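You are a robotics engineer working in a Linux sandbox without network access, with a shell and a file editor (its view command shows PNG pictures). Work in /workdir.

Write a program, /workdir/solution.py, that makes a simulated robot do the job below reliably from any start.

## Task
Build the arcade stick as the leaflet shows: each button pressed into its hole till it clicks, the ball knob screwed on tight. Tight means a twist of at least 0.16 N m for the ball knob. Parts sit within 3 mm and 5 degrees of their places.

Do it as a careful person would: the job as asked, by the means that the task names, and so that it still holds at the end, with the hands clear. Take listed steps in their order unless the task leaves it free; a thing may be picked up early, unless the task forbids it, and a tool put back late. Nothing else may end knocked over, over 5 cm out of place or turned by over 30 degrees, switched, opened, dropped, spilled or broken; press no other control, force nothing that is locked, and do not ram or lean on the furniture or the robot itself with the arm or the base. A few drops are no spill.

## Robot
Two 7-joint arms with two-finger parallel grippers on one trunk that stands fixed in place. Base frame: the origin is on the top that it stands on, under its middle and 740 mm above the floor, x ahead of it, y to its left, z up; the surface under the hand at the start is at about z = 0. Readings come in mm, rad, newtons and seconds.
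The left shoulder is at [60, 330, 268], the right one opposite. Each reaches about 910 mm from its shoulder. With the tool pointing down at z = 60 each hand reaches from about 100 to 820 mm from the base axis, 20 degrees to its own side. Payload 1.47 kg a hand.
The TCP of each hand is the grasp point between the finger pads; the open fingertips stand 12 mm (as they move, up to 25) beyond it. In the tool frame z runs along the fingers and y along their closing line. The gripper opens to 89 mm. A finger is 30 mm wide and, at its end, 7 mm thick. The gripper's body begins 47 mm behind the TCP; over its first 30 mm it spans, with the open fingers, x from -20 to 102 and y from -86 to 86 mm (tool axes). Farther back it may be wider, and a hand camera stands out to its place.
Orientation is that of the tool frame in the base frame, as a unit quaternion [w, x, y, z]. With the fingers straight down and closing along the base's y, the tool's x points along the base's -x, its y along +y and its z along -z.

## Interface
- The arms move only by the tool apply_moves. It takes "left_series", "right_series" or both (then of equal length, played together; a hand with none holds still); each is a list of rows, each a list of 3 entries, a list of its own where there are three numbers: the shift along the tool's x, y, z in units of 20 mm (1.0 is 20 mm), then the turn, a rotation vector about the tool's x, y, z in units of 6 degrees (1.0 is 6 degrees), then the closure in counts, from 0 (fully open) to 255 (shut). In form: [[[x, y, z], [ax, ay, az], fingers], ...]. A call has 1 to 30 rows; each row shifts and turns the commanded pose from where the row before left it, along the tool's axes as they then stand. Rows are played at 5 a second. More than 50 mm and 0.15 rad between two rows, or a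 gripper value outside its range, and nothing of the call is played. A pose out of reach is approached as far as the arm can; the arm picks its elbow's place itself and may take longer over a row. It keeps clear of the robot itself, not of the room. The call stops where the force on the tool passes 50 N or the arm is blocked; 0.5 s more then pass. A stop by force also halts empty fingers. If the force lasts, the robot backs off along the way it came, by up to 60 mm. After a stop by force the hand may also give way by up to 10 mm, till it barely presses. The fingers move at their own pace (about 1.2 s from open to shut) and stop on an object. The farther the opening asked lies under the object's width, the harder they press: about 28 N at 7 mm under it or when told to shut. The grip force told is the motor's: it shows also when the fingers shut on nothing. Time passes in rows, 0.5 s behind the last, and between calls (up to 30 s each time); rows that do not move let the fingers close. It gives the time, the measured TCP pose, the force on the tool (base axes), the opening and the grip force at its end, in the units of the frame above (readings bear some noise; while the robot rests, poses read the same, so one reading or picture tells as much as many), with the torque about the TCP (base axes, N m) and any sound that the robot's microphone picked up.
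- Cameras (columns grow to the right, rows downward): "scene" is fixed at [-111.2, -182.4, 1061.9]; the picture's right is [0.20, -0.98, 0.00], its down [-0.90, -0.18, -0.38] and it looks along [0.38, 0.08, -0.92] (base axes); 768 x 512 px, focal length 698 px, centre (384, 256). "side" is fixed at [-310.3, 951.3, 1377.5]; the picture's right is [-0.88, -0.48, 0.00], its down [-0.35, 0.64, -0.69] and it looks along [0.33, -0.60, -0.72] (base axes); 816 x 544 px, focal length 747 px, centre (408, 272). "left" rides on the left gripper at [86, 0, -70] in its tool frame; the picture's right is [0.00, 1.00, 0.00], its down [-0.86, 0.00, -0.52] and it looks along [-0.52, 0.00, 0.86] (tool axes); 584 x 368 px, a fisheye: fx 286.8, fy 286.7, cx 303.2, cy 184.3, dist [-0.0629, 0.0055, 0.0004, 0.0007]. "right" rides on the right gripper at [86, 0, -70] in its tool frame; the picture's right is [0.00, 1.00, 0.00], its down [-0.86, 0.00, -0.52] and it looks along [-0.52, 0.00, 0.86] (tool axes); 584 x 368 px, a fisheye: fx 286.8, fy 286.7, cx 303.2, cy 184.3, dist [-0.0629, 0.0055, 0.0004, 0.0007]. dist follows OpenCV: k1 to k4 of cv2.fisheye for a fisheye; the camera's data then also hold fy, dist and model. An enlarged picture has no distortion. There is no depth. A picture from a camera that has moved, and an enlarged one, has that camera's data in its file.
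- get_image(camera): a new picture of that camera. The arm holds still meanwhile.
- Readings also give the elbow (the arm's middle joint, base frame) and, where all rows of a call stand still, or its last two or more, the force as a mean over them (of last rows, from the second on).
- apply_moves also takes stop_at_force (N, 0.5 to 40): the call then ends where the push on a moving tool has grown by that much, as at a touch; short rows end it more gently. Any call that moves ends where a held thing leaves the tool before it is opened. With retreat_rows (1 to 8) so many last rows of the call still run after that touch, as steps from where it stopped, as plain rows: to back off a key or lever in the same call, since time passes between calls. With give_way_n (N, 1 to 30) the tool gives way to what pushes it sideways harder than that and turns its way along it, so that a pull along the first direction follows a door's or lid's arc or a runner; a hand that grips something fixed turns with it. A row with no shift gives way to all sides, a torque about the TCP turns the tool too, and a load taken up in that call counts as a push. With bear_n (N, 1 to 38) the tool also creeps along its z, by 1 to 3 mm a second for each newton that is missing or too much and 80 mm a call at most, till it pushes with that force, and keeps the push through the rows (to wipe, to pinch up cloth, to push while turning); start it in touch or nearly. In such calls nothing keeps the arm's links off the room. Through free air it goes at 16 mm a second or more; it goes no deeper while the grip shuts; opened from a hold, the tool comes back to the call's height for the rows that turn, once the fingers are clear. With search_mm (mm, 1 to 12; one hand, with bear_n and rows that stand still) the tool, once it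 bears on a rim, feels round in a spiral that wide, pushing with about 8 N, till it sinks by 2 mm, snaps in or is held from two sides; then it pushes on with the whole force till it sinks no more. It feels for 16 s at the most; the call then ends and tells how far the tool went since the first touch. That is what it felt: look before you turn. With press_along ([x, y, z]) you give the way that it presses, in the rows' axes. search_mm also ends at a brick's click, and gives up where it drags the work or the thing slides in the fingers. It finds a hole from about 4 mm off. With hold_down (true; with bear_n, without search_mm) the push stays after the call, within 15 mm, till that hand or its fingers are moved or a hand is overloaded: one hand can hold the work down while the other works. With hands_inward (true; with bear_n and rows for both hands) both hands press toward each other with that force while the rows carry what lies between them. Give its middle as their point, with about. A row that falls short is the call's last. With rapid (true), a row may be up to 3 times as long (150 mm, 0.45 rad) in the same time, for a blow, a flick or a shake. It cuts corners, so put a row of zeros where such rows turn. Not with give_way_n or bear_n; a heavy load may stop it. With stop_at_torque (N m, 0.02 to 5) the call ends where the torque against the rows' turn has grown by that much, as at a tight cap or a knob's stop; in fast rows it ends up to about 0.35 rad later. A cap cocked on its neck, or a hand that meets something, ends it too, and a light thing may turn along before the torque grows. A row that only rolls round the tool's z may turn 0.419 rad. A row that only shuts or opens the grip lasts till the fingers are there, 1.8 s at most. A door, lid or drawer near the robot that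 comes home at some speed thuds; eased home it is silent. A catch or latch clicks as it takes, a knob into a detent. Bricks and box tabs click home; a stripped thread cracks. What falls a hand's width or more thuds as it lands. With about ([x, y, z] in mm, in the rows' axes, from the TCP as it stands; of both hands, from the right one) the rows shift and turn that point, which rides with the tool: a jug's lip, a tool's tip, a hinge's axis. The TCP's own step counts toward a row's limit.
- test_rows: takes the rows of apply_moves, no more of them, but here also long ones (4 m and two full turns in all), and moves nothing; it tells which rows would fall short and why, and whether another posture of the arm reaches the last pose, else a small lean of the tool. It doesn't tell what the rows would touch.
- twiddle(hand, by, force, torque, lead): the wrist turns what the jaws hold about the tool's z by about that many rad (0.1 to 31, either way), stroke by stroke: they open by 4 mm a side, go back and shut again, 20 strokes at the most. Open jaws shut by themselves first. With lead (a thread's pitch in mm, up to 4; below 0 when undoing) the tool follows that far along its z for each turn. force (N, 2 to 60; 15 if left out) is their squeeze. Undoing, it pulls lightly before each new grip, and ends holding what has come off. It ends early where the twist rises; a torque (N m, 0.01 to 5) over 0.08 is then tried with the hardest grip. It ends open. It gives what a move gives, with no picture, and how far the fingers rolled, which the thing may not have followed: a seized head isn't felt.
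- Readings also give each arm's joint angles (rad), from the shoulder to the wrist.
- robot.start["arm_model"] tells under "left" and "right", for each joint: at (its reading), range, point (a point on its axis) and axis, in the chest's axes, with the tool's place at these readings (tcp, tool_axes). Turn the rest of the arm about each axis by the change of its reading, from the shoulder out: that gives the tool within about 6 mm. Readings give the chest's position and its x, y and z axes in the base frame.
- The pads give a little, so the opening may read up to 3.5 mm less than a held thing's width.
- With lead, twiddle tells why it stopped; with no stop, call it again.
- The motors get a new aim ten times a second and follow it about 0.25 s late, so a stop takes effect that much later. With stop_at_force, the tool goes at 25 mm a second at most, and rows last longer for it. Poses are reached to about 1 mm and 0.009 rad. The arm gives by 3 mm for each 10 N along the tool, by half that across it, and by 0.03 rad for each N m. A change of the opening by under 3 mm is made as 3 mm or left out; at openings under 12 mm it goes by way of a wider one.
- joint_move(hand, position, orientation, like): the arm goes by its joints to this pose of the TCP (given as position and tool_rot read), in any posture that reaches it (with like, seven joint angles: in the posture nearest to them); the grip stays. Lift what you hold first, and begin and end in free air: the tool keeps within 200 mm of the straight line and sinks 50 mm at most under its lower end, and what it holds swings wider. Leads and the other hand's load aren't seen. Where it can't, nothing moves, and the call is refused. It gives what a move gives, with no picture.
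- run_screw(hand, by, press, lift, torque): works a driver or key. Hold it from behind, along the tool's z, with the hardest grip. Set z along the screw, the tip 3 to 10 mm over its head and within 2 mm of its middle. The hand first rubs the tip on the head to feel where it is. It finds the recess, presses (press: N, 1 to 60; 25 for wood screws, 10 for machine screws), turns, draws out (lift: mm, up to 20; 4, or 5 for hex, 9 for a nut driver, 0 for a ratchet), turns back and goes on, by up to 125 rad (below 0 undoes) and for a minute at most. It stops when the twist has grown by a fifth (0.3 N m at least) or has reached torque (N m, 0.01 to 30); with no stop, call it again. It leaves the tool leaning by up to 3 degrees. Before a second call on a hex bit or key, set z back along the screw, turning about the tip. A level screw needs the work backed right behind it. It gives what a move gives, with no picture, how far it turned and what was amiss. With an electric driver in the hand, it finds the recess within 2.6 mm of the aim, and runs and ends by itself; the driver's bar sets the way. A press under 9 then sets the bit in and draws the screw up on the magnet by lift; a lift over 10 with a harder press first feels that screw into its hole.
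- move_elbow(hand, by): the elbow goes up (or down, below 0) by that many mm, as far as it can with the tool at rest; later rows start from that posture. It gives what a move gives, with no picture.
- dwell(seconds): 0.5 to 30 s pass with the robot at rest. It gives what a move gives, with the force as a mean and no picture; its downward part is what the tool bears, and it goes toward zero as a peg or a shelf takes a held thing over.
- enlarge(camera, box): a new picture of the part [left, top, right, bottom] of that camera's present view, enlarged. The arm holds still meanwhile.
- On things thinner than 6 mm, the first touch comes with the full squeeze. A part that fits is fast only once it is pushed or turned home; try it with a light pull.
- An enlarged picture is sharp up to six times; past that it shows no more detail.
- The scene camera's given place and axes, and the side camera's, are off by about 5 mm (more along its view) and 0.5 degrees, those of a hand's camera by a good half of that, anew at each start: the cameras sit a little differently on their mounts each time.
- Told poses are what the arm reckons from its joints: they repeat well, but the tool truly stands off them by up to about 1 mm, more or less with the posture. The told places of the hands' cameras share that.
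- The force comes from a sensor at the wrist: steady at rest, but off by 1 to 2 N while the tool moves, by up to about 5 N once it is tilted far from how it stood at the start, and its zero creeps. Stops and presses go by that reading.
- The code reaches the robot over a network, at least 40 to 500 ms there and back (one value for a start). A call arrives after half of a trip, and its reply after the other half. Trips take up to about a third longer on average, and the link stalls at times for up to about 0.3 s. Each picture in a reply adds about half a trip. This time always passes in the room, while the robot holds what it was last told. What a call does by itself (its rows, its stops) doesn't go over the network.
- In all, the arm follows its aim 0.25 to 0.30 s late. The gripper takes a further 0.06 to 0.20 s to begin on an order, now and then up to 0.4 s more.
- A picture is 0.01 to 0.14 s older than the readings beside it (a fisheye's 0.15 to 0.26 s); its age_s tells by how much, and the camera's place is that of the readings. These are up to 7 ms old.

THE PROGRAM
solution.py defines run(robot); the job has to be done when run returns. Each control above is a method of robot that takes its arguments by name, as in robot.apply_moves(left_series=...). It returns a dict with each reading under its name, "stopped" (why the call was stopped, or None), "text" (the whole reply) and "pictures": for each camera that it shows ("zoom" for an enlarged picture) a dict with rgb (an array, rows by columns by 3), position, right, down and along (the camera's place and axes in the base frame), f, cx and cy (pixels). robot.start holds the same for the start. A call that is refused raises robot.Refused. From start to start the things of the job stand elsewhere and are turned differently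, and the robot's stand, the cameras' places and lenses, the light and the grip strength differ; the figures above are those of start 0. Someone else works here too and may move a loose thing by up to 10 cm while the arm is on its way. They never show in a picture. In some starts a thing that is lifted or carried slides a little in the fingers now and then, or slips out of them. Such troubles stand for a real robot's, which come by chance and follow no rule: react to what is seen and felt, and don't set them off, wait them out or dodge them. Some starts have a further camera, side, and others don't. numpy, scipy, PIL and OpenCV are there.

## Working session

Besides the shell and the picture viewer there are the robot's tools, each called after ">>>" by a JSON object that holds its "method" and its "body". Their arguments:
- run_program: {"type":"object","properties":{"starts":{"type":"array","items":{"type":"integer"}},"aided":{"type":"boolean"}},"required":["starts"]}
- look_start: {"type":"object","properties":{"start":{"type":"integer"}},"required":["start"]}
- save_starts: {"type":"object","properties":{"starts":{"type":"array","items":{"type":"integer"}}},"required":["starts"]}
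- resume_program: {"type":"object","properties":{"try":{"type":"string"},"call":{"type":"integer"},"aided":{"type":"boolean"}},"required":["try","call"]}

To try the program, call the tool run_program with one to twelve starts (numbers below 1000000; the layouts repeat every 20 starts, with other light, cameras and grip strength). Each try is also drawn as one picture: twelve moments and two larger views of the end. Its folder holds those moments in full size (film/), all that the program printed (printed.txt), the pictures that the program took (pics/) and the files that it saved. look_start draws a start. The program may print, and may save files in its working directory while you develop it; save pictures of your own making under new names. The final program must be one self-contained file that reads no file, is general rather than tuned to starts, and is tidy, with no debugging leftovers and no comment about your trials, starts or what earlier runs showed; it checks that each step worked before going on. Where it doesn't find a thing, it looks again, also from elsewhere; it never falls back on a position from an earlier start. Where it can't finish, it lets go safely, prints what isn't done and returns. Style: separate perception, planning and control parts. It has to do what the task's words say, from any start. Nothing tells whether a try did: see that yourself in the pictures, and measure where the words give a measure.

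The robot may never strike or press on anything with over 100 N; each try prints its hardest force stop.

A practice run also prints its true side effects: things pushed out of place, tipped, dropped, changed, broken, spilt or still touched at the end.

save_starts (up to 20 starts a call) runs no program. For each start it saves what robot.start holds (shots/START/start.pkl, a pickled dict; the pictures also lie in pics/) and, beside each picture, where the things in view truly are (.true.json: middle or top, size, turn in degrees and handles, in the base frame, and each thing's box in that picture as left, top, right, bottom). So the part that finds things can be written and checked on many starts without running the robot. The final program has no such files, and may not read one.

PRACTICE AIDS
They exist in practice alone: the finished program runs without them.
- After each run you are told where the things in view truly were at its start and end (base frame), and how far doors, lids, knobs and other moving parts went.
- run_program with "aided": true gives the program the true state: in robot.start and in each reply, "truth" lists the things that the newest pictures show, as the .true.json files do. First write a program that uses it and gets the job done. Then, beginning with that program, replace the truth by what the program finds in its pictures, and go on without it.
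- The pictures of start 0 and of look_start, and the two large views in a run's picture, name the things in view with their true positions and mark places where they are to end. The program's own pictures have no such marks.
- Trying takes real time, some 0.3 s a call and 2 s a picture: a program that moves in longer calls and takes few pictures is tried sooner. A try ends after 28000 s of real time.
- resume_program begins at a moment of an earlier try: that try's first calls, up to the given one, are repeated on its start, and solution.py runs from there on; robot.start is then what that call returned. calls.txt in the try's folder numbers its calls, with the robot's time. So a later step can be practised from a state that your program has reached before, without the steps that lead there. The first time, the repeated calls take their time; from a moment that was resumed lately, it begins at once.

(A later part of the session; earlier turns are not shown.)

```bash
cd /workdir; ls; wc -l src/*.py
```

```text
__pycache__
build.sh
core.py
lib0.py
pics
runs
shots
solution.py
src
start0
tmp
  103 src/00_head.py
  150 src/10_geometry.py
   96 src/20_view.py
  149 src/22_case.py
   72 src/24_parts.py
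   76 src/25_edges.py
   43 src/26_washer.py
   94 src/28_locate.py
  236 src/30_plan.py
  172 src/40_arm.py
  345 src/50_job.py
 1536 total
```

```bash
cd /workdir; cat src/00_head.py src/10_geometry.py src/30_plan.py; cat tmp/v6.py
```

```text
"""Builds the arcade stick as its leaflet shows.

Order: the red, yellow, green and blue pairs of buttons, then the shaft sleeve,
the dust washer and the ball knob.  Lengths are in mm and forces in newtons;
points are in the base frame unless a name says otherwise.

Sections: the kit, geometry, perception, planning, control, the job.
"""
import itertools
from dataclasses import dataclass

import cv2
import numpy as np
from scipy.ndimage import gaussian_filter, gaussian_filter1d, map_coordinates
from scipy.optimize import least_squares
from scipy.spatial.transform import Rotation

# =============================================================================
# The kit and the hand
# =============================================================================

# The case, in its own frame: origin under its middle, y from the buttons to the stick.
CASE_HALF = np.array([105.0, 150.0])
PANEL_Z = 52.0
HOLE_RADIUS = 15.0
HOLES = np.array([(x + row, y) for x, y in ((-24, 0), (-10, -37), (-10, -76), (-17, -115))
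                  for row in (0, 39)], float)
HOLE_COLOURS = ("red", "red", "yellow", "yellow", "green", "green", "blue", "blue")
SHAFT = (0.0, 88.0)
SHAFT_TOP_Z = 89.0
RING_RADIUS = 36.0          # printed on the panel round the shaft
SPARE_SPOT = (62.0, 112.0)  # bare panel, where a part can be put down
HOLDER_Z = 20.0
SURFACES = (0.0, HOLDER_Z, PANEL_Z)


@dataclass(frozen=True)
class Kind:
    """A kind of part.  Its shape is a stack of convex turned pieces, each given by
    its profile: pairs of height above the part's foot and radius."""
    name: str
    colour: str
    pieces: tuple
    levels: tuple           # heights at which its foot can stand
    grip_z: float           # where the fingers press, above its foot
    overlap: float          # how far the fingertips go past that

    @property
    def height(self):
        return self.pieces[-1][-1][0]

    @property
    def radius(self):
        return max(radius for piece in self.pieces for _, radius in piece)


SEATED_Z = 28.0             # a button's foot once it has clicked in
BUTTON_SHAPE = (((0.0, 11.75), (4.5, 14.5), (24.0, 14.5)),
                ((24.0, 16.8), (26.3, 17.0), (27.0, 16.3)),
                ((27.0, 12.5), (29.8, 12.5), (31.3, 11.9), (32.0, 10.3)))
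SLEEVE_SHAPE = (((0.0, 6.0), (0.5, 6.5), (26.5, 6.5), (27.0, 6.0)),)
BALL_SHAPE = (tuple((15.5 - 17.35 * np.cos(angle), 17.35 * np.sin(angle))
                    for angle in np.linspace(np.arccos(15.5 / 17.35), np.pi, 16)),)
BUTTONS = {colour: Kind(f"{colour} button", colour, BUTTON_SHAPE, SURFACES + (4.0, SEATED_Z + 1.2), 25.5, 8.0)
           for colour in HOLE_COLOURS}
SLEEVE = Kind("shaft sleeve", "orange", SLEEVE_SHAPE, SURFACES, 20.0, 8.0)
WASHER = Kind("dust washer", "black", (((0.0, 18.9), (2.0, 18.9)),), SURFACES + (28.0,), 1.0, 5.0)
BALL = Kind("ball knob", "orange", BALL_SHAPE, SURFACES, 15.5, 11.5)
THREAD_PITCH = 1.0
TIGHT = 0.3                 # N m; the task asks for 0.16 at least


@dataclass(frozen=True)
class Step:
    """A step of the leaflet.  Heights are those of the part's foot."""
    kind: Kind
    place: tuple            # in the case's frame
    rim_z: float            # where it meets its hole or the shaft
    entered_z: float        # under this it has found its way
    home_z: float


STEPS = [Step(BUTTONS[colour], tuple(hole), PANEL_Z, 50.3, SEATED_Z) for colour, hole in zip(HOLE_COLOURS, HOLES)]
STEPS += [Step(SLEEVE, SHAFT, SHAFT_TOP_Z, 87.0, PANEL_Z), Step(WASHER, SHAFT, SHAFT_TOP_Z, 77.5, PANEL_Z),
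          Step(BALL, SHAFT, SHAFT_TOP_Z, 88.3, 80.0)]

# Hues (degrees) and the least saturation at each, with the panel as white.
COLOURS = {"red": ((-20, 11), (0.45, 0.55)), "orange": ((13, 30), (0.45, 0.72)),
           "yellow": ((35, 44, 60), (0.82, 0.52, 0.52)), "green": ((86, 150), (0.35, 0.35)),
           "blue": ((-154, -114), (0.42, 0.42))}

# The hand, in the tool frame.
CAMERA_PLACE = np.array([86.0, 0.0, -70.0])
CAMERA_PITCH = 31.1         # degrees between the camera's view and the fingers
FULL_GAP = 88.8
FINGER_HALF_WIDTH = 15.0
FINGER_THICKNESS = 7.0
HAND_BEHIND = 47.0          # where the gripper's body begins
CAMERA_REACH = 102.0


class Trouble(Exception):
    """A step could not be done."""
# =============================================================================
# Geometry
# =============================================================================

UP = np.array([0.0, 0.0, 1.0])
FINGERS_DOWN = np.diag([-1.0, 1.0, -1.0])


def unit(vector):
    return vector / np.linalg.norm(vector, axis=-1, keepdims=True)


def at_height(xy, z):
    xy = np.asarray(xy, float)[..., :2]
    return np.concatenate([xy, np.full(xy.shape[:-1] + (1,), float(z))], axis=-1)


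def turn(rotation_vector):
    return Rotation.from_rotvec(rotation_vector).as_matrix()


def turn_vector(matrix):
    return Rotation.from_matrix(matrix).as_rotvec()


def yaw(degrees):
    return turn(np.radians(degrees) * UP)


def bearing(vector):
    return float(np.degrees(np.arctan2(vector[1], vector[0])))


def wrap(degrees):
    return (degrees + 180.0) % 360.0 - 180.0


def angle_between(a, b):
    return float(np.degrees(np.arctan2(np.linalg.norm(np.cross(a, b)), np.dot(a, b))))


def swing(start, end):
    """The smallest rotation that takes one direction to another."""
    axis = np.cross(start, end)
    if np.linalg.norm(axis) < 1e-9:
        return np.eye(3) if np.dot(start, end) > 0 else FINGERS_DOWN
    return turn(unit(axis) * np.radians(angle_between(start, end)))


def tool_axes(heading, pitch=0.0):
    """Fingers down.  At heading 0 the camera is on the robot's side of the hand;
    a positive pitch swings the fingertips toward the camera's side."""
    return yaw(heading) @ turn([0.0, np.radians(pitch), 0.0]) @ FINGERS_DOWN


def heading_of(axes):
    return bearing(-(swing(axes[:, 2], -UP) @ axes)[:, 0])


def fingertip_reach(gap):
    """How far the fingertips stand beyond the TCP: the fingers swing on 55 mm links."""
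    return np.sqrt(55.0 ** 2 - (35.5 - (FULL_GAP - gap) / 2) ** 2) - 30.3


@dataclass
class Pose:
    position: np.ndarray
    axes: np.ndarray

    def to_base(self, points):
        return self.position + np.asarray(points, float) @ self.axes.T

    def to_local(self, points):
        return (np.asarray(points, float) - self.position) @ self.axes

    def moved(self, shift):
        return Pose(self.position + shift, self.axes)

    def at_z(self, z):
        return Pose(at_height(self.position, z), self.axes)


def finger_solids(pose, gap, thickness=FINGER_THICKNESS):
    """The corners of the two fingers."""
    return [pose.to_base(list(itertools.product((-FINGER_HALF_WIDTH, FINGER_HALF_WIDTH),
                                                (side * gap / 2, side * (gap / 2 + thickness)),
                                                (fingertip_reach(gap) - 50.0, fingertip_reach(gap)))))
            for side in (-1, 1)]


@dataclass
class Case:
    middle: np.ndarray
    heading: float

    def to_base(self, xy, z=PANEL_Z):
        return at_height(self.middle + np.asarray(xy, float) @ yaw(self.heading)[:2, :2].T, z)

    def to_local(self, points):
        return (np.asarray(points, float)[..., :2] - self.middle) @ yaw(self.heading)[:2, :2]

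    def covers(self, point, margin=0.0):
        return bool(np.all(np.abs(self.to_local(point)) < CASE_HALF + margin))


@dataclass
class Part:
    """A part where it is seen; the axis points from its foot to its top."""
    kind: Kind
    middle: np.ndarray
    axis: np.ndarray

    @property
    def foot(self):
        return self.middle - self.axis * self.kind.height / 2

    @property
    def tilt(self):
        return angle_between(self.axis, UP)

    @property
    def grip_point(self):
        return self.foot + self.kind.grip_z * self.axis

    def seen_from(self, pose):
        return Part(self.kind, pose.to_local(self.middle), self.axis @ pose.axes)

    def carried_by(self, pose):
        return Part(self.kind, pose.to_base(self.middle), pose.axes @ self.axis)

    def solids(self):
        """For each piece, points on its surface.  What is sunk into a hole is left out."""
        angles = np.radians(np.arange(0, 360, 10.0))
        circle = np.column_stack([np.cos(angles), np.sin(angles)]) @ swing(UP, self.axis)[:, :2].T
        solids = [np.vstack([self.foot + z * self.axis + radius * circle for z, radius in piece])
                  for piece in self.kind.pieces]
        rims = [z for z in SURFACES if self.tilt < 1.0 and -2.0 < z - self.foot[2] < self.kind.height]
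        return [np.maximum(solid, [-np.inf, -np.inf, min(rims, default=-np.inf)]) for solid in solids]

    @property
    def lowest(self):
        return np.vstack(self.solids())[:, 2].min()


def standing(kind, xy, foot_z):
    return Part(kind, at_height(xy, foot_z + kind.height / 2), UP)


def is_button(kind):
    return kind.pieces is BUTTON_SHAPE
# =============================================================================
# Planning
# =============================================================================

INWARD = {"left": 90.0, "right": -90.0}     # the heading with the camera toward the other arm
OUTWARD = {"left": 1.0, "right": -1.0}      # the sign of y on each arm's side
TRAVEL_Z = 145.0                            # of the TCP
CARRY_Z = 99.0                              # of a carried part's lowest point
CLEAR_AHEAD = 140.0                         # how far beyond the case's middle the table is kept for the kit
STEEPEST = 75.0                             # the most pitch with which the hand puts a part down


class ArmModel:
    """An arm's joints, for choosing postures with the elbow up over the line from the
    shoulder to the hand.  Left to itself the elbow may swing out sideways, into the room."""

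    def __init__(self, start, side):
        model = start["arm_model"][side]
        chest = Pose(np.asarray(start["chest position"], float), np.transpose(start["chest axes"]))
        self.at = np.array(model["at"])
        self.limits = np.array(model["range"]) + [0.04, -0.04]
        self.points = chest.to_base(model["point"])
        self.axes = unit(np.array(model["axis"]) @ chest.axes.T)
        self.tool = Pose(chest.to_base(model["tcp"]), chest.axes @ np.transpose(model["tool_axes"]))

    def pose(self, joints):
        position, axes = self.tool.position, self.tool.axes
        turns = turn(self.axes * (joints - self.at)[:, None])
        for point, rotation in zip(self.points[::-1], turns[::-1]):
            position, axes = point + rotation @ (position - point), rotation @ axes
        return Pose(position, axes)

    def posture(self, pose):
        """The joint angles for a pose with the upper arm unrolled, or None."""
        def errors(free):
            reached = self.pose(np.insert(free, 2, 0.0))
            return np.append((reached.position - pose.position) / 300.0, turn_vector(reached.axes @ pose.axes.T))

        guess = np.array([np.radians(bearing(pose.position - self.points[0])), -0.2, 2.3, 0.0, 1.0, 0.0])
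        to_turn = wrap(heading_of(pose.axes) - heading_of(self.pose(np.insert(guess, 2, 0.0)).axes))
        guess[5] = np.radians(to_turn) * np.sign(self.axes[6] @ -self.tool.axes[:, 2])
        fit = least_squares(errors, guess, method="lm")
        joints = np.insert(fit.x, 2, 0.0)
        joints[6] = np.radians(wrap(np.degrees(joints[6])))
        inside = np.all((joints > self.limits[:, 0]) & (joints < self.limits[:, 1]))
        return joints if inside and fit.cost < 1e-6 else None

    def raised_to_reach(self, pose):
        """The pose, raised if it is so near the shoulder that the arm can't fold for it."""
        raised = (pose.moved(rise * UP) for rise in np.arange(0.0, 200.0, 10.0))
        return next((pose for pose in raised if self.posture(pose) is not None), None)

    def sag(self, start, end):
        """How far the TCP sinks under its lower end on the way between two postures."""
        heights = [self.pose(joints).position[2] for joints in np.linspace(start, end, 9)]
        return min(heights[0], heights[-1]) - min(heights)


# ---- poses to look from

def looking_at(target, distance, heading):
    """The tool pose that has the hand camera straight above a point."""
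    axes = tool_axes(heading, CAMERA_PITCH)
    return Pose(target + distance * UP - axes @ CAMERA_PLACE, axes)


def parking_pose(side):
    return Pose(np.array([310.0, 410.0 * OUTWARD[side], 260.0]), tool_axes(INWARD[side]))


def case_lookouts(side):
    return [looking_at(np.array([x, y * OUTWARD[side], 0.0]), 420.0, INWARD[side])
            for x, y in ((290.0, 30.0), (290.0, 200.0), (400.0, 100.0))]


def calibration_poses(side, case):
    """Views of the holes that differ in roll, place, height and pitch."""
    middle = case.to_base(HOLES.mean(axis=0))
    inward = INWARD[side]
    rolls = [Pose(middle + 135.0 * UP, tool_axes(inward * share)) for share in (0.0, 1.0, 2.0)]
    aside = yaw(inward) @ [20.0, 70.0, 0.0]
    shifts = [Pose(middle + 100.0 * UP + aside * [sign, 1.0, 0.0], tool_axes(inward)) for sign in (1, -1)]
    return rolls + shifts + [looking_at(middle, 230.0, inward)]


def part_lookouts(side, case):
    """Wide views of one side, the likeliest first."""
    places = ((0.0, 290.0, 320.0), (0.0, 110.0, 340.0), (0.0, 400.0, 340.0), (-60.0, 180.0, 400.0))
    return [looking_at(case.to_base([x, y * OUTWARD[side]], 0.0), distance, INWARD[side])
            for x, y, distance in places]


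def close_looks(side, place, case):
    """Two poses that show a place from different sides; the second is right over it."""
    over = Pose(at_height(place, max(TRAVEL_Z, place[2] + 85.0)), tool_axes(INWARD[side]))
    return [over.moved([-85.0 if case.to_local(place)[0] > 25.0 else 85.0, 0.0, 0.0]), over]


def within_reach(side, place, case):
    """Whether a place is in the part of the table where an arm fetches parts."""
    x, y = case.to_local(place)
    return -230.0 < x < CLEAR_AHEAD + 20.0 and y * OUTWARD[side] > -CASE_HALF[1]


# ---- grasps

@dataclass
class Surroundings:
    """What stands round a part that is to be picked up."""
    case: Case
    others: list
    view: View              # from above

    def floor(self, points):
        """The highest surface under some points."""
        if any(self.case.covers(point, 2.0) for point in points):
            return PANEL_Z
        return 0.0 if bare_table(self.view, points).all() else HOLDER_Z

    def finger_room(self, pose, gap):
        """The least distance of the open fingers from other parts, the shaft and the case's sides."""
        corners = finger_corners(pose, gap, 10.0)
        lowest = corners[:, 2].min()
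        room = [np.linalg.norm(corners[:, :2] - other.middle[:2], axis=1).min() - other.kind.radius
                for other in self.others if other.middle[2] + other.kind.height / 2 > lowest - 4.0]
        if lowest < PANEL_Z:
            sides = np.abs(self.case.to_local(finger_corners(pose, gap, 15.0))) - CASE_HALF
            room.append(sides.max(axis=1).min())
        elif lowest < SHAFT_TOP_Z:
            room.append(np.linalg.norm(self.case.to_local(corners) - SHAFT, axis=1).min() - 5.0)
        return min(room, default=np.inf)

    def clears_hand(self, pose, gap):
        """Whether the camera and the knuckles stay above all that may stand under them."""
        camera = [(x, y, -HAND_BEHIND) for x in (50.0, 75.0, CAMERA_REACH) for y in (-22.0, 0.0, 22.0)]
        knuckles = [(x, side * (gap / 2 + y), -HAND_BEHIND) for x in (-20.0, 20.0) for side in (-1, 1)
                    for y in (0.0, 21.0, 42.0)]
        points = pose.to_base(camera + knuckles)
        places = self.case.to_local(points)
        needed = np.where(np.all(np.abs(places) < CASE_HALF + 5.0, axis=1), PANEL_Z + 12.0, 56.0)
        needed[np.linalg.norm(places - SHAFT, axis=1) < 22.0] = SHAFT_TOP_Z + 4.0
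        needed[places[:, 0] > CLEAR_AHEAD + 10.0] = TRAVEL_Z
        return bool(np.all(points[:, 2] > needed))


@dataclass
class Grasp:
    part: Part
    pose: Pose
    floor: float
    cost: float


def finger_corners(pose, gap, thickness=FINGER_THICKNESS):
    """Points round the ends of both fingers."""
    return pose.to_base([(x, side * (gap / 2 + y), fingertip_reach(gap)) for side in (-1, 1)
                         for x in np.linspace(-FINGER_HALF_WIDTH, FINGER_HALF_WIDTH, 7)
                         for y in (0.0, thickness)])


def opening_for(kind):
    return max(2 * kind.radius + 13.0, 32.0)


def is_upright(part):
    return part.tilt < 20.0


def approaches(side, part):
    """The part, the hand's heading and pitch, and a cost, for each way to come at it.
    A fallen part is best taken with the camera toward its top, to be stood up by pitching the hand."""
    if 20.0 < part.tilt < 160.0:
        ends = [part] + ([Part(part.kind, part.middle, -part.axis)] if part.kind is SLEEVE else [])
        return [(end, bearing(end.axis) + change, pitch, cost + abs(pitch - best) / 5.0)
                for end in ends for change, best, cost in ((180.0, -10.0, 0.0), (0.0, 0.0, 10.0))
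                for pitch in (-20.0, -10.0, 0.0, 10.0, 20.0)]
    best = 0.0 if is_upright(part) else -12.0
    return [(part, INWARD[side] + change, pitch, abs(change) / 30.0 + abs(pitch - best))
            for change in range(-120, 121, 15) for pitch in (0.0, -4.0, -8.0, -12.0, -16.0, -22.0)]


def grasp_options(side, part, around):
    """Ways to grip a part as deeply as the floor under the fingers allows, the best first."""
    kind, options = part.kind, []
    width, opening = 2 * kind.radius, opening_for(kind)
    for end, heading, pitch, cost in approaches(side, part):
        axes = tool_axes(heading, pitch)
        pose = Pose(end.grip_point - axes[:, 2] * (fingertip_reach(width) - kind.overlap), axes)
        floor = around.floor(finger_corners(pose, opening))
        pose = pose.moved(UP * max(0.0, floor + 1.5 - finger_corners(pose, width)[:, 2].min()))
        overlap = fingertip_reach(width) - pose.to_local(end.grip_point)[2]
        room = around.finger_room(pose, opening)
        if overlap > -1.0 and room > -3.0 and around.clears_hand(pose, opening):
            options.append(Grasp(end, pose, floor, cost + 3.0 * max(0.0, 5.0 - room) + 0.5 * (kind.overlap - overlap)))
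    return sorted(options, key=lambda grasp: grasp.cost)


# ---- placing

def gripped(part, tool):
    """A part in the tool's frame, once the fingers have centred it."""
    held = part.seen_from(tool)
    axis = unit(held.axis * [1.0, 0.0, 1.0])
    return Part(part.kind, held.grip_point * [1.0, 0.0, 1.0] + axis * (part.kind.height / 2 - part.kind.grip_z), axis)


def is_home(part, step):
    return part.foot[2] < step.home_z + 2.5


def carrying_pose(held, foot, heading):
    """The tool pose that stands a held part, given in the tool frame, upright with its foot at a point."""
    axes = tool_axes(heading)
    axes = swing(axes @ held.axis, UP) @ axes
    return Pose(foot - axes @ held.foot, axes)


def lowest_point(held, tool, gap):
    """The height of the lowest point of a held part and the fingers."""
    return min(held.carried_by(tool.moved(200.0 * UP)).lowest - 200.0, finger_corners(tool, gap)[:, 2].min())


def putting_down_axes(side, held):
    """Orientations in which a held part can be let go and stays put, the most useful first:
    standing, or else lying with its top where the left hand can take it to stand it up."""
    options = []
    for heading, pitch in itertools.product((90.0, -90.0), np.arange(-20.0, STEEPEST + 1.0, 2.5)):
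        if pitch > 20.0 and (side, heading) != ("left", INWARD["left"]):
            continue
        axes = tool_axes(heading, pitch)
        axis = axes @ held.axis
        tilt = angle_between(axis, UP)
        for rest, leeway, cost in ((0.0, 18.0, 0.0), (85.0, 22.0, 100.0 if axis[1] < 0 else 200.0), (180.0, 18.0, 300.0)):
            if abs(tilt - rest) < leeway:
                options.append((cost + abs(tilt - rest) + (heading != INWARD[side]), axes))
    return [axes for _, axes in sorted(options, key=lambda option: option[0])]
from rec import *
np.set_printoptions(precision=2,suppress=True,linewidth=150)
s=pickle.load(open('shots/10/start.pkl','rb'))
for side in('left','right'):
  m=ArmModel(s,side)
  for cy in(-90,10,110):
    case=Case(np.array([282.,cy]),0.)
    P=[parking_pose(side),*calibration_poses(side,case),*case_lookouts(side),*part_lookouts(side,case),*close_looks(side,case.to_base([-67,280*OUTWARD[side]],26),case),*close_looks(side,case.to_base([-67,380*OUTWARD[side]],26),case)]
    P+=[Pose(case.to_base(SPARE_SPOT,z),tool_axes(90,p)) for z,p in ((80,75),(145,75),(90,0))]
    R=[m.raised_to_reach(p) for p in P]
    print(side,cy,[None if r is None else int(r.position[2]-p.position[2]) for p,r in zip(P,R)], round(max(m.sag(m.posture(a),m.posture(b)) for a,b in itertools.combinations([r for r in R if r],2)),1))
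print(looking_at(np.array([290,30,0.]),420,90).position)
```

```bash
cd /workdir; cat src/40_arm.py src/50_job.py
```

```text
# =============================================================================
# Control
# =============================================================================

class Arm:
    """One arm with its gripper and camera.  It keeps track of the commanded pose,
    since every row is a step from it."""

    GAPS = (0.0, 7.9, 18.7, 36.7, 54.0, 72.0, FULL_GAP)
    COUNTS = (252, 230, 200, 150, 100, 50, 0)
    SHUT = 255
    GIVE = np.array([0.15, 0.15, 0.3])      # mm per newton, tool axes

    def __init__(self, robot, side):
        self.robot = robot
        self.side = side
        self.model = ArmModel(robot.start, side)
        self.reply = robot.start
        self.lens = {key: value for key, value in robot.start["pictures"][side].items() if key != "rgb"}
        self.picture_size = np.array(robot.start["pictures"][side]["rgb"].shape[1::-1])
        self.mount = np.zeros(6)
        self.white = np.ones(3)
        self.aim = self.pose
        self.clicks = 0
        self.set_gap(self.gap)

    # ---- readings

    def reading(self, name):
        return np.asarray(self.reply[f"{self.side}_{name}"], float)

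    @property
    def pose(self):
        return Pose(self.reading("position"),
                    Rotation.from_quat(np.roll(self.reading("tool_rot"), -1)).as_matrix())

    @property
    def gap(self):
        return float(self.reading("finger_gap"))

    @property
    def force(self):
        return self.reading("mean force" if f"{self.side}_mean force" in self.reply else "force")

    def holds(self, kind):
        return self.counts == self.SHUT and -7.0 < self.gap - 2 * kind.radius < 3.0

    # ---- calls

    def _take(self, reply):
        """Takes in a reply.  Returns whether the call ran to its end."""
        self.reply = reply
        self.clicks += "snap" in (reply.get("heard") or "")
        return not reply["stopped"] and "out of reach" not in reply["text"]

    def _row(self, shift=np.zeros(3)):
        return [(shift / 20.0).tolist(), [0.0, 0.0, 0.0], int(self.counts)]

    def _rows(self, by, step):
        count = max(1, int(np.ceil(np.linalg.norm(by) / step)))
        return [self._row(self.aim.axes.T @ by / count)] * count

    def _play(self, rows, **options):
        return self._take(self.robot.apply_moves(**{f"{self.side}_series": rows}, **options))

    def _adopt_pose(self, share=1.0):
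        """Brings the commanded pose into line with the readings, wholly or in part."""
        pose = self.pose
        told = pose.position - pose.axes @ (self.GIVE * (pose.axes.T @ self.force))
        self.aim = Pose(self.aim.position + share * (told - self.aim.position),
                        turn(share * turn_vector(pose.axes @ self.aim.axes.T)) @ self.aim.axes)

    # ---- motion

    def shift(self, by, step=30.0, **options):
        """Moves in a straight line.  Returns whether it got to the end."""
        rows = self._rows(by, step) + [self._row()] * 2
        for first in range(0, len(rows), 30):
            if not self._play(rows[first:first + 30], **options):
                self._adopt_pose()
                return False
        self.aim = self.aim.moved(by)
        if np.linalg.norm(self.force) < 2.5:
            self._adopt_pose(0.4)
        return True

    def go_to(self, position, step=30.0):
        if not self.shift(position - self.aim.position, step):
            raise Trouble("the arm was stopped on its way")

    def rise_to(self, z):
        """Goes straight up, slowly at first."""
        for height, step in ((min(z, self.aim.position[2] + 24.0), 12.0), (z, 30.0)):
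            if height > self.aim.position[2] + 2.0:
                self.go_to(at_height(self.aim.position, height), step)

    def travel(self, goal, height=TRAVEL_Z):
        """Goes over the work to a pose, or to above it where that is lower than the way
        or too near the shoulder."""
        goal = self.model.raised_to_reach(goal.at_z(max(height, goal.position[2])))
        if goal is None:
            raise Trouble("a place is out of reach")
        self.rise_to(height)
        sag = self.model.sag(self.reading("joint angles"), self.model.posture(goal))
        if sag > 4.0 and min(self.aim.position[2], goal.position[2]) - sag < height:
            self.rise_to(height + sag)
            self._swing(self.model.raised_to_reach(goal.at_z(max(height + sag, goal.position[2]))) or goal)
        self._swing(goal)

    def _swing(self, goal):
        try:
            reply = self.robot.joint_move(hand=self.side, position=goal.position.tolist(),
                                          orientation=np.roll(Rotation.from_matrix(goal.axes).as_quat(), 1).tolist(),
                                          like=self.model.posture(goal).tolist())
        except self.robot.Refused as refusal:
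            raise Trouble("the arm has no way to a place") from refusal
        if not self._take(reply):
            self._adopt_pose()
            raise Trouble("the arm was stopped on its way")
        self.aim = goal

    def can_shift(self, by):
        return "fall short" not in self.robot.test_rows(**{f"{self.side}_series": self._rows(by, 40.0)})["text"]

    def line_up(self, point, goal):
        """Corrects the arm's play till a point of the tool frame stands over a goal."""
        for _ in range(4):
            error = goal - self.pose.to_base(point)
            if np.linalg.norm(error[:2]) < 0.25 or not self.shift(error):
                break

    def lower(self, by, touch, step=3.0):
        """Goes down till it meets something.  Returns whether the way was free."""
        return by <= 0.0 or self.shift(-by * UP, step, stop_at_force=touch)

    def feel(self, push, width):
        """Bears down and feels round for a way in."""
        self._play([self._row()] * 3, bear_n=push, search_mm=width)
        self._adopt_pose()

    def twist(self, by):
        """Screws on what the fingers hold and lets go.  Returns whether it is tight."""
        self._take(self.robot.twiddle(hand=self.side, by=by, force=20.0, torque=TIGHT, lead=THREAD_PITCH))
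        self._adopt_pose()
        self.set_gap(self.gap)
        return "torque asked" in (self.reply["stopped"] or "")

    def set_gap(self, gap):
        """Sets the opening that goes with the next rows."""
        self.counts = int(round(np.interp(gap, self.GAPS, self.COUNTS))) if gap > 0 else self.SHUT

    def fingers(self, gap):
        before = self.counts
        self.set_gap(gap)
        if self.counts != before and not self._play([self._row()]):
            self._adopt_pose()

    # ---- camera

    def look(self):
        return View(self.robot.get_image(camera=self.side)["pictures"][self.side], self.mount, self.white)

    def zoom(self, middle, radius):
        """An enlarged picture of a ball of space."""
        axes = self.pose.axes @ turn([0.0, -np.radians(CAMERA_PITCH), 0.0])
        camera = View({**self.lens, "position": self.pose.to_base(CAMERA_PLACE),
                       "right": axes[:, 1], "down": -axes[:, 0], "along": axes[:, 2]}, self.mount)
        half = camera.focal[0] * np.arcsin(min(0.8, radius / np.linalg.norm(middle - camera.origin)))
        half = float(np.clip(half, 24.0, self.picture_size[1] / 2 - 1))
        centre = np.clip(camera.project(middle), half, self.picture_size - half)
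        box = [int(value) for value in (*(centre - half), *(centre + half))]
        return View(self.robot.enlarge(camera=self.side, box=box)["pictures"]["zoom"], self.mount, self.white)
# =============================================================================
# The job
# =============================================================================

ATTEMPTS = 6


class Job:
    """Works through the leaflet with one arm at a time; the other waits at its side."""

    def __init__(self, robot):
        self.arms = {side: Arm(robot, side) for side in INWARD}
        self.arm = None
        self.case = None
        self.done = []
        self.held = None        # the part between the fingers, in the tool frame
        self.gone = {side: set() for side in INWARD}    # kinds of which a side seems to have no more

    def use(self, side):
        for arm in self.arms.values():
            if arm.side != side and self.arm in (arm, None):
                arm.travel(parking_pose(arm.side))
        self.arm = self.arms[side]
        self.arm.fingers(FULL_GAP)
        return self.arm

    def fitted_parts(self):
        return [standing(step.kind, self.case.to_base(step.place), step.home_z) for step in self.done]

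    # ---- looking

    def look_for_case(self):
        for pose in case_lookouts(self.arm.side):
            self.arm.travel(pose)
            case = find_case(self.arm.look())
            if case:
                return case
        return None

    def survey(self):
        """Finds the case and calibrates both hand cameras on its panel."""
        for side in self.arms:
            self.use(side)
            self.case = self.case or self.look_for_case()
            if self.case:
                break
        else:
            raise Trouble("the case was not found")
        for side in sorted(self.arms, key=lambda side: side != self.arm.side):
            self.calibrate_camera(side)

    def calibrate_camera(self, side):
        arm = self.use(side)
        for _ in range(3):
            pictures = []
            for pose in calibration_poses(side, self.case):
                arm.travel(pose)
                pictures.append(arm.zoom(self.case.to_base(HOLES.mean(axis=0)), 80.0).picture)
            mount, case, error = calibrate(pictures, self.case)
            note("calib", side, mount.tolist(), case, error)
            if error < 0.2:
                arm.mount, self.case = mount, case
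                arm.white = panel_white([View(picture, mount) for picture in pictures], case)
                return
            self.case = self.look_for_case() or self.case
        raise Trouble("the panel was not seen clearly")

    def case_is_in_place(self, place):
        """Looks at the panel round a place and takes over any small shift of the case."""
        view = self.arm.zoom(self.case.to_base(place), 48.0)
        case = refine_case(view, self.case, range(len(self.done), len(HOLES)))
        note("refined", case and case.to_base(place) - self.case.to_base(place))
        self.case = case or self.case
        return case is not None

    def follow_case(self):
        """Looks whether the case has been moved."""
        case = self.look_for_case()
        if case and np.abs(case.to_base(HOLES) - self.case.to_base(HOLES)).max() > 3.0:
            note("CASE MOVED", case)
            self.case = case

    def close_views(self, place):
        views = []
        for pose in close_looks(self.arm.side, place, self.case):
            self.arm.travel(pose)
            views.append(self.arm.zoom(place, 45.0))
        return views

    def find(self, kind):
        """A loose part of a kind and what stands round it."""
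        for side in sorted(self.arms, key=lambda side: (kind in self.gone[side], side != self.arm.side)):
            self.use(side)
            for pose in part_lookouts(side, self.case):
                found = self.find_from(pose, kind)
                if found:
                    return found
        raise Trouble(f"no loose {kind.name} was found")

    def find_from(self, lookout, kind):
        self.arm.travel(lookout)
        view, fitted = self.arm.look(), self.fitted_parts()
        spots = [Part(other, place, UP) for other in {*BUTTONS.values(), SLEEVE, BALL, kind}
                 for place in spot_parts(view, other, self.case, fitted)]
        for spot in spots:
            if spot.kind is kind and within_reach(self.arm.side, spot.middle, self.case):
                views = self.close_views(spot.middle)
                part = locate_part(views, kind, spot.middle, fitted)
                if part and all(np.linalg.norm(part.middle - other.middle) > 8.0 for other in fitted):
                    others = [other for other in spots if np.linalg.norm((other.middle - part.middle)[:2]) > 15.0]
                    return part, Surroundings(self.case, others + fitted, views[-1])
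        return None

    def find_on_place(self, step):
        """The step's part, if it is in its hole or on the shaft, and what stands round it."""
        self.arm.fingers(FULL_GAP)
        views = self.close_views(self.case.to_base(step.place, step.home_z + step.kind.height / 2))
        part = locate_on_place(views, step, self.case, self.fitted_parts())
        return part and (part, Surroundings(self.case, [], views[-1]))

    # ---- handling

    def pick(self, part, around):
        arm = self.arm
        options = (grasp for grasp in grasp_options(arm.side, part, around)
                   if arm.model.posture(grasp.pose) is not None)
        for grasp in itertools.islice(options, 6):
            arm.travel(grasp.pose)
            if arm.can_shift(grasp.pose.position - arm.aim.position):
                return self.close_on(grasp)
        raise Trouble(f"the fingers have no room round the {part.kind.name}")

    def close_on(self, grasp):
        arm, kind = self.arm, grasp.part.kind
        note("grasp", grasp.pose.position, heading_of(grasp.pose.axes), angle_between(grasp.pose.axes[:, 2], -UP), grasp.floor, grasp.cost)
        above, tip = grasp.pose.moved(35.0 * UP), np.array([0.0, 0.0, 20.0])
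        arm.set_gap(opening_for(kind))
        arm.go_to(above.position)
        arm.line_up(tip, above.to_base(tip))
        if not arm.lower(arm.pose.position[2] - grasp.pose.position[2], touch=4.0, step=5.0):
            raise Trouble(f"the fingers met something on the way down to the {kind.name}")
        if grasp.part.grip_point[2] < grasp.floor + 4.0:
            self.touch_floor(2 * kind.radius)
        arm.fingers(0.0)
        note("gripped", arm.gap, arm.pose.position - grasp.pose.position, arm.force)
        if not arm.holds(kind):
            raise Trouble(f"the fingers missed the {kind.name}")
        self.held = gripped(grasp.part, arm.pose)

    def touch_floor(self, width):
        """Sets the fingertips so that they just clear the floor when they close on a flat part."""
        self.arm.lower(8.0, touch=3.0, step=0.6)
        self.arm.shift((fingertip_reach(width) - fingertip_reach(self.arm.gap) + 0.1) * UP
                       + self.arm.pose.position - self.arm.aim.position)

    def check_grip(self):
        if not self.arm.holds(self.held.kind):
            raise Trouble(f"the {self.held.kind.name} slipped out")

    def held_foot_z(self):
        return self.arm.pose.to_base(self.held.foot)[2]

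    def carry(self, pose):
        """Takes the held part over the work to above a pose."""
        hanging = max(tool.position[2] - lowest_point(self.held, tool, self.arm.gap) for tool in (pose, self.arm.pose))
        self.arm.travel(pose, CARRY_Z + hanging)
        self.check_grip()

    def release(self):
        self.arm.fingers(2 * self.held.kind.radius + 10.0)
        self.held = None
        self.arm.rise_to(TRAVEL_Z)

    def put_down(self):
        """Puts the held part on the bare panel, as near to upright as the hand can turn it."""
        arm, spot = self.arm, self.case.to_base(SPARE_SPOT)
        for axes in putting_down_axes(arm.side, self.held):
            pose = Pose(spot - axes @ self.held.middle, axes)
            pose = pose.moved((PANEL_Z - lowest_point(self.held, pose, arm.gap)) * UP)
            if arm.model.posture(pose) is not None:
                break
        else:
            raise Trouble(f"the {self.held.kind.name} can't be put down")
        note("put down", pose.position, heading_of(pose.axes), angle_between(pose.axes[:, 2], -UP), self.held.carried_by(pose).tilt)
        self.carry(pose)
        arm.go_to(pose.position + 14.0 * UP)
        arm.lower(15.0, touch=2.5, step=1.5)
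        note("  touched at", arm.pose.position - pose.position)
        self.release()

    def fetch(self, kind):
        """Takes a loose part upright into the fingers, standing it up first if it has fallen."""
        for _ in range(5):
            part, around = self.find(kind)
            self.pick(part, around)
            if is_upright(part):
                return
            self.put_down()
            self.use("left")
        raise Trouble(f"the {kind.name} did not stand up")

    def let_go(self):
        """Frees the hand after a trouble."""
        try:
            if self.held and self.arm.holds(self.held.kind):
                self.put_down()
        except Trouble:
            if self.arm.holds(self.held.kind):
                self.arm.lower(self.arm.pose.position[2] - 20.0, touch=3.0)
        if self.arm.counts == Arm.SHUT:
            self.arm.fingers(self.arm.gap + 10.0)
        self.held = None
        self.arm.rise_to(TRAVEL_Z)

    # ---- fitting

    def aim_at(self, step):
        """Brings the held part over its place, and sees how it lies in the fingers and where the place is."""
        arm = self.arm
        for _ in range(2):
            self.carry(carrying_pose(self.held, self.case.to_base(step.place, CARRY_Z), INWARD[arm.side]))
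            if self.case_is_in_place(step.place):
                break
            self.follow_case()
        else:
            raise Trouble(f"the place for the {step.kind.name} was not seen")
        expected = self.held.carried_by(arm.pose)
        seen = locate_held(arm.zoom(expected.middle, 36.0), expected, arm.pose, arm.gap)
        if seen is None:
            raise Trouble(f"the {step.kind.name} has turned in the fingers")
        self.held = gripped(seen, arm.pose)

    def enter(self, step):
        """Starts the held part into its hole or onto the shaft."""
        arm = self.arm
        for attempt in range(4):
            self.aim_at(step)
            above = self.case.to_base(step.place, step.rim_z + 7.0)
            arm.go_to(arm.aim.position + above - arm.pose.to_base(self.held.foot), step=15.0)
            arm.line_up(self.held.foot, above)
            arm.lower(self.held_foot_z() - step.entered_z + 4.0, touch=3.0)
            self.check_grip()
            note("lowered", arm.pose.to_base(self.held.foot) - self.case.to_base(step.place, 0.0), arm.force)
            if attempt > 0 and self.held_foot_z() > step.entered_z + 0.5:
                arm.feel(6.0, 3.0)
                self.check_grip()
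                note("FELT", self.held_foot_z(), arm.reply["stopped"])
            if self.held_foot_z() < step.entered_z:
                return
        raise Trouble(f"the {step.kind.name} did not find its way")

    def slide_down(self, step):
        """Lowers the entered part as far as the fingers can go with it, and lets it go."""
        arm = self.arm
        floor = SEATED_Z + step.kind.height if is_button(step.kind) else PANEL_Z
        travel = min(self.held_foot_z() - step.home_z, finger_corners(arm.pose, arm.gap)[:, 2].min() - floor) - 1.5
        free = arm.lower(travel, touch=12.0 if is_button(step.kind) else 8.0, step=2.0)
        note("slid", free, self.held_foot_z(), arm.force)
        if not free and step.kind is SLEEVE and arm.holds(SLEEVE) and self.held_foot_z() > step.home_z + 8.0:
            arm.feel(6.0, 2.0)
            note("FELT", self.held_foot_z(), arm.reply["stopped"])
        self.release()

    def press_home(self, step, button):
        """Presses a button that sits in its hole with the shut fingers till it clicks."""
        arm, clicks = self.arm, self.arm.clicks
        tip = np.array([0.0, 0.0, fingertip_reach(0.0)])
        above = self.case.to_base(step.place, button.foot[2] + step.kind.height + 6.0)
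        arm.fingers(0.0)
        arm.go_to(arm.aim.position + above - arm.pose.to_base(tip))
        arm.line_up(tip, above)
        arm.lower(9.0, touch=3.0, step=1.5)
        rest = arm.force[2]
        for depth in (7.0,) + (3.0,) * 12:
            pressed = arm.shift(-depth * UP, step=1.5)
            standing_out = arm.pose.to_base(tip)[2] - step.home_z - step.kind.height
            if arm.clicks > clicks or not pressed or arm.force[2] - rest > 34.0 or standing_out < -4.0:
                break
        note("pressed", arm.clicks - clicks, arm.force, standing_out)
        arm.rise_to(TRAVEL_Z)
        if not -3.0 < standing_out < (2.5 if arm.clicks > clicks else 1.0):
            raise Trouble(f"the {step.kind.name} did not click in")

    def screw_on(self):
        """Turns the held ball till it is tight, and tries that once more."""
        self.held = None
        tight = any(self.arm.twist(20.0) for _ in range(5)) and self.arm.twist(1.0)
        note("twisted", tight, self.arm.reply["stopped"])
        self.arm.rise_to(self.arm.aim.position[2] + 50.0)
        if not tight:
            raise Trouble("the ball knob did not come tight")

    def fit(self, step, may_be_there):
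        """One go at a step.  After a trouble the part may have fallen into its place."""
        there = may_be_there and self.find_on_place(step)
        if not there:
            self.fetch(step.kind)
            self.enter(step)
        elif step.kind is BALL or not (is_button(step.kind) or is_home(there[0], step)):
            self.pick(*there)
        if self.held:
            self.screw_on() if step.kind is BALL else self.slide_down(step)
            there = self.find_on_place(step)
        if there and is_button(step.kind):
            self.press_home(step, there[0])
        elif not there or not is_home(there[0], step):
            raise Trouble(f"the {step.kind.name} is not in its place")

    def do_step(self, step):
        for attempt in range(ATTEMPTS):
            try:
                if attempt:
                    self.let_go()
                    self.follow_case()
                self.fit(step, attempt > 0)
            except Trouble as trouble:
                note("TROUBLE", str(trouble))
                if attempt == ATTEMPTS - 1:
                    raise
            else:
                self.done.append(step)
                self.gone[self.arm.side].add(step.kind)
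                note("DONE", step.kind.name)
                return

    def build(self):
        self.survey()
        for step in STEPS:
            self.do_step(step)

    def withdraw(self):
        if self.arm:
            self.let_go()
            self.arm.travel(parking_pose(self.arm.side))


def run(robot):
    job = Job(robot)
    for stage in (job.build, job.withdraw):
        try:
            stage()
        except (Trouble, robot.Refused) as trouble:
            print("Stopped:", trouble)
    left = [step.kind.name for step in STEPS[len(job.done):]]
    print("Not done: " + ", ".join(left) if left else "The arcade stick is built.")
```

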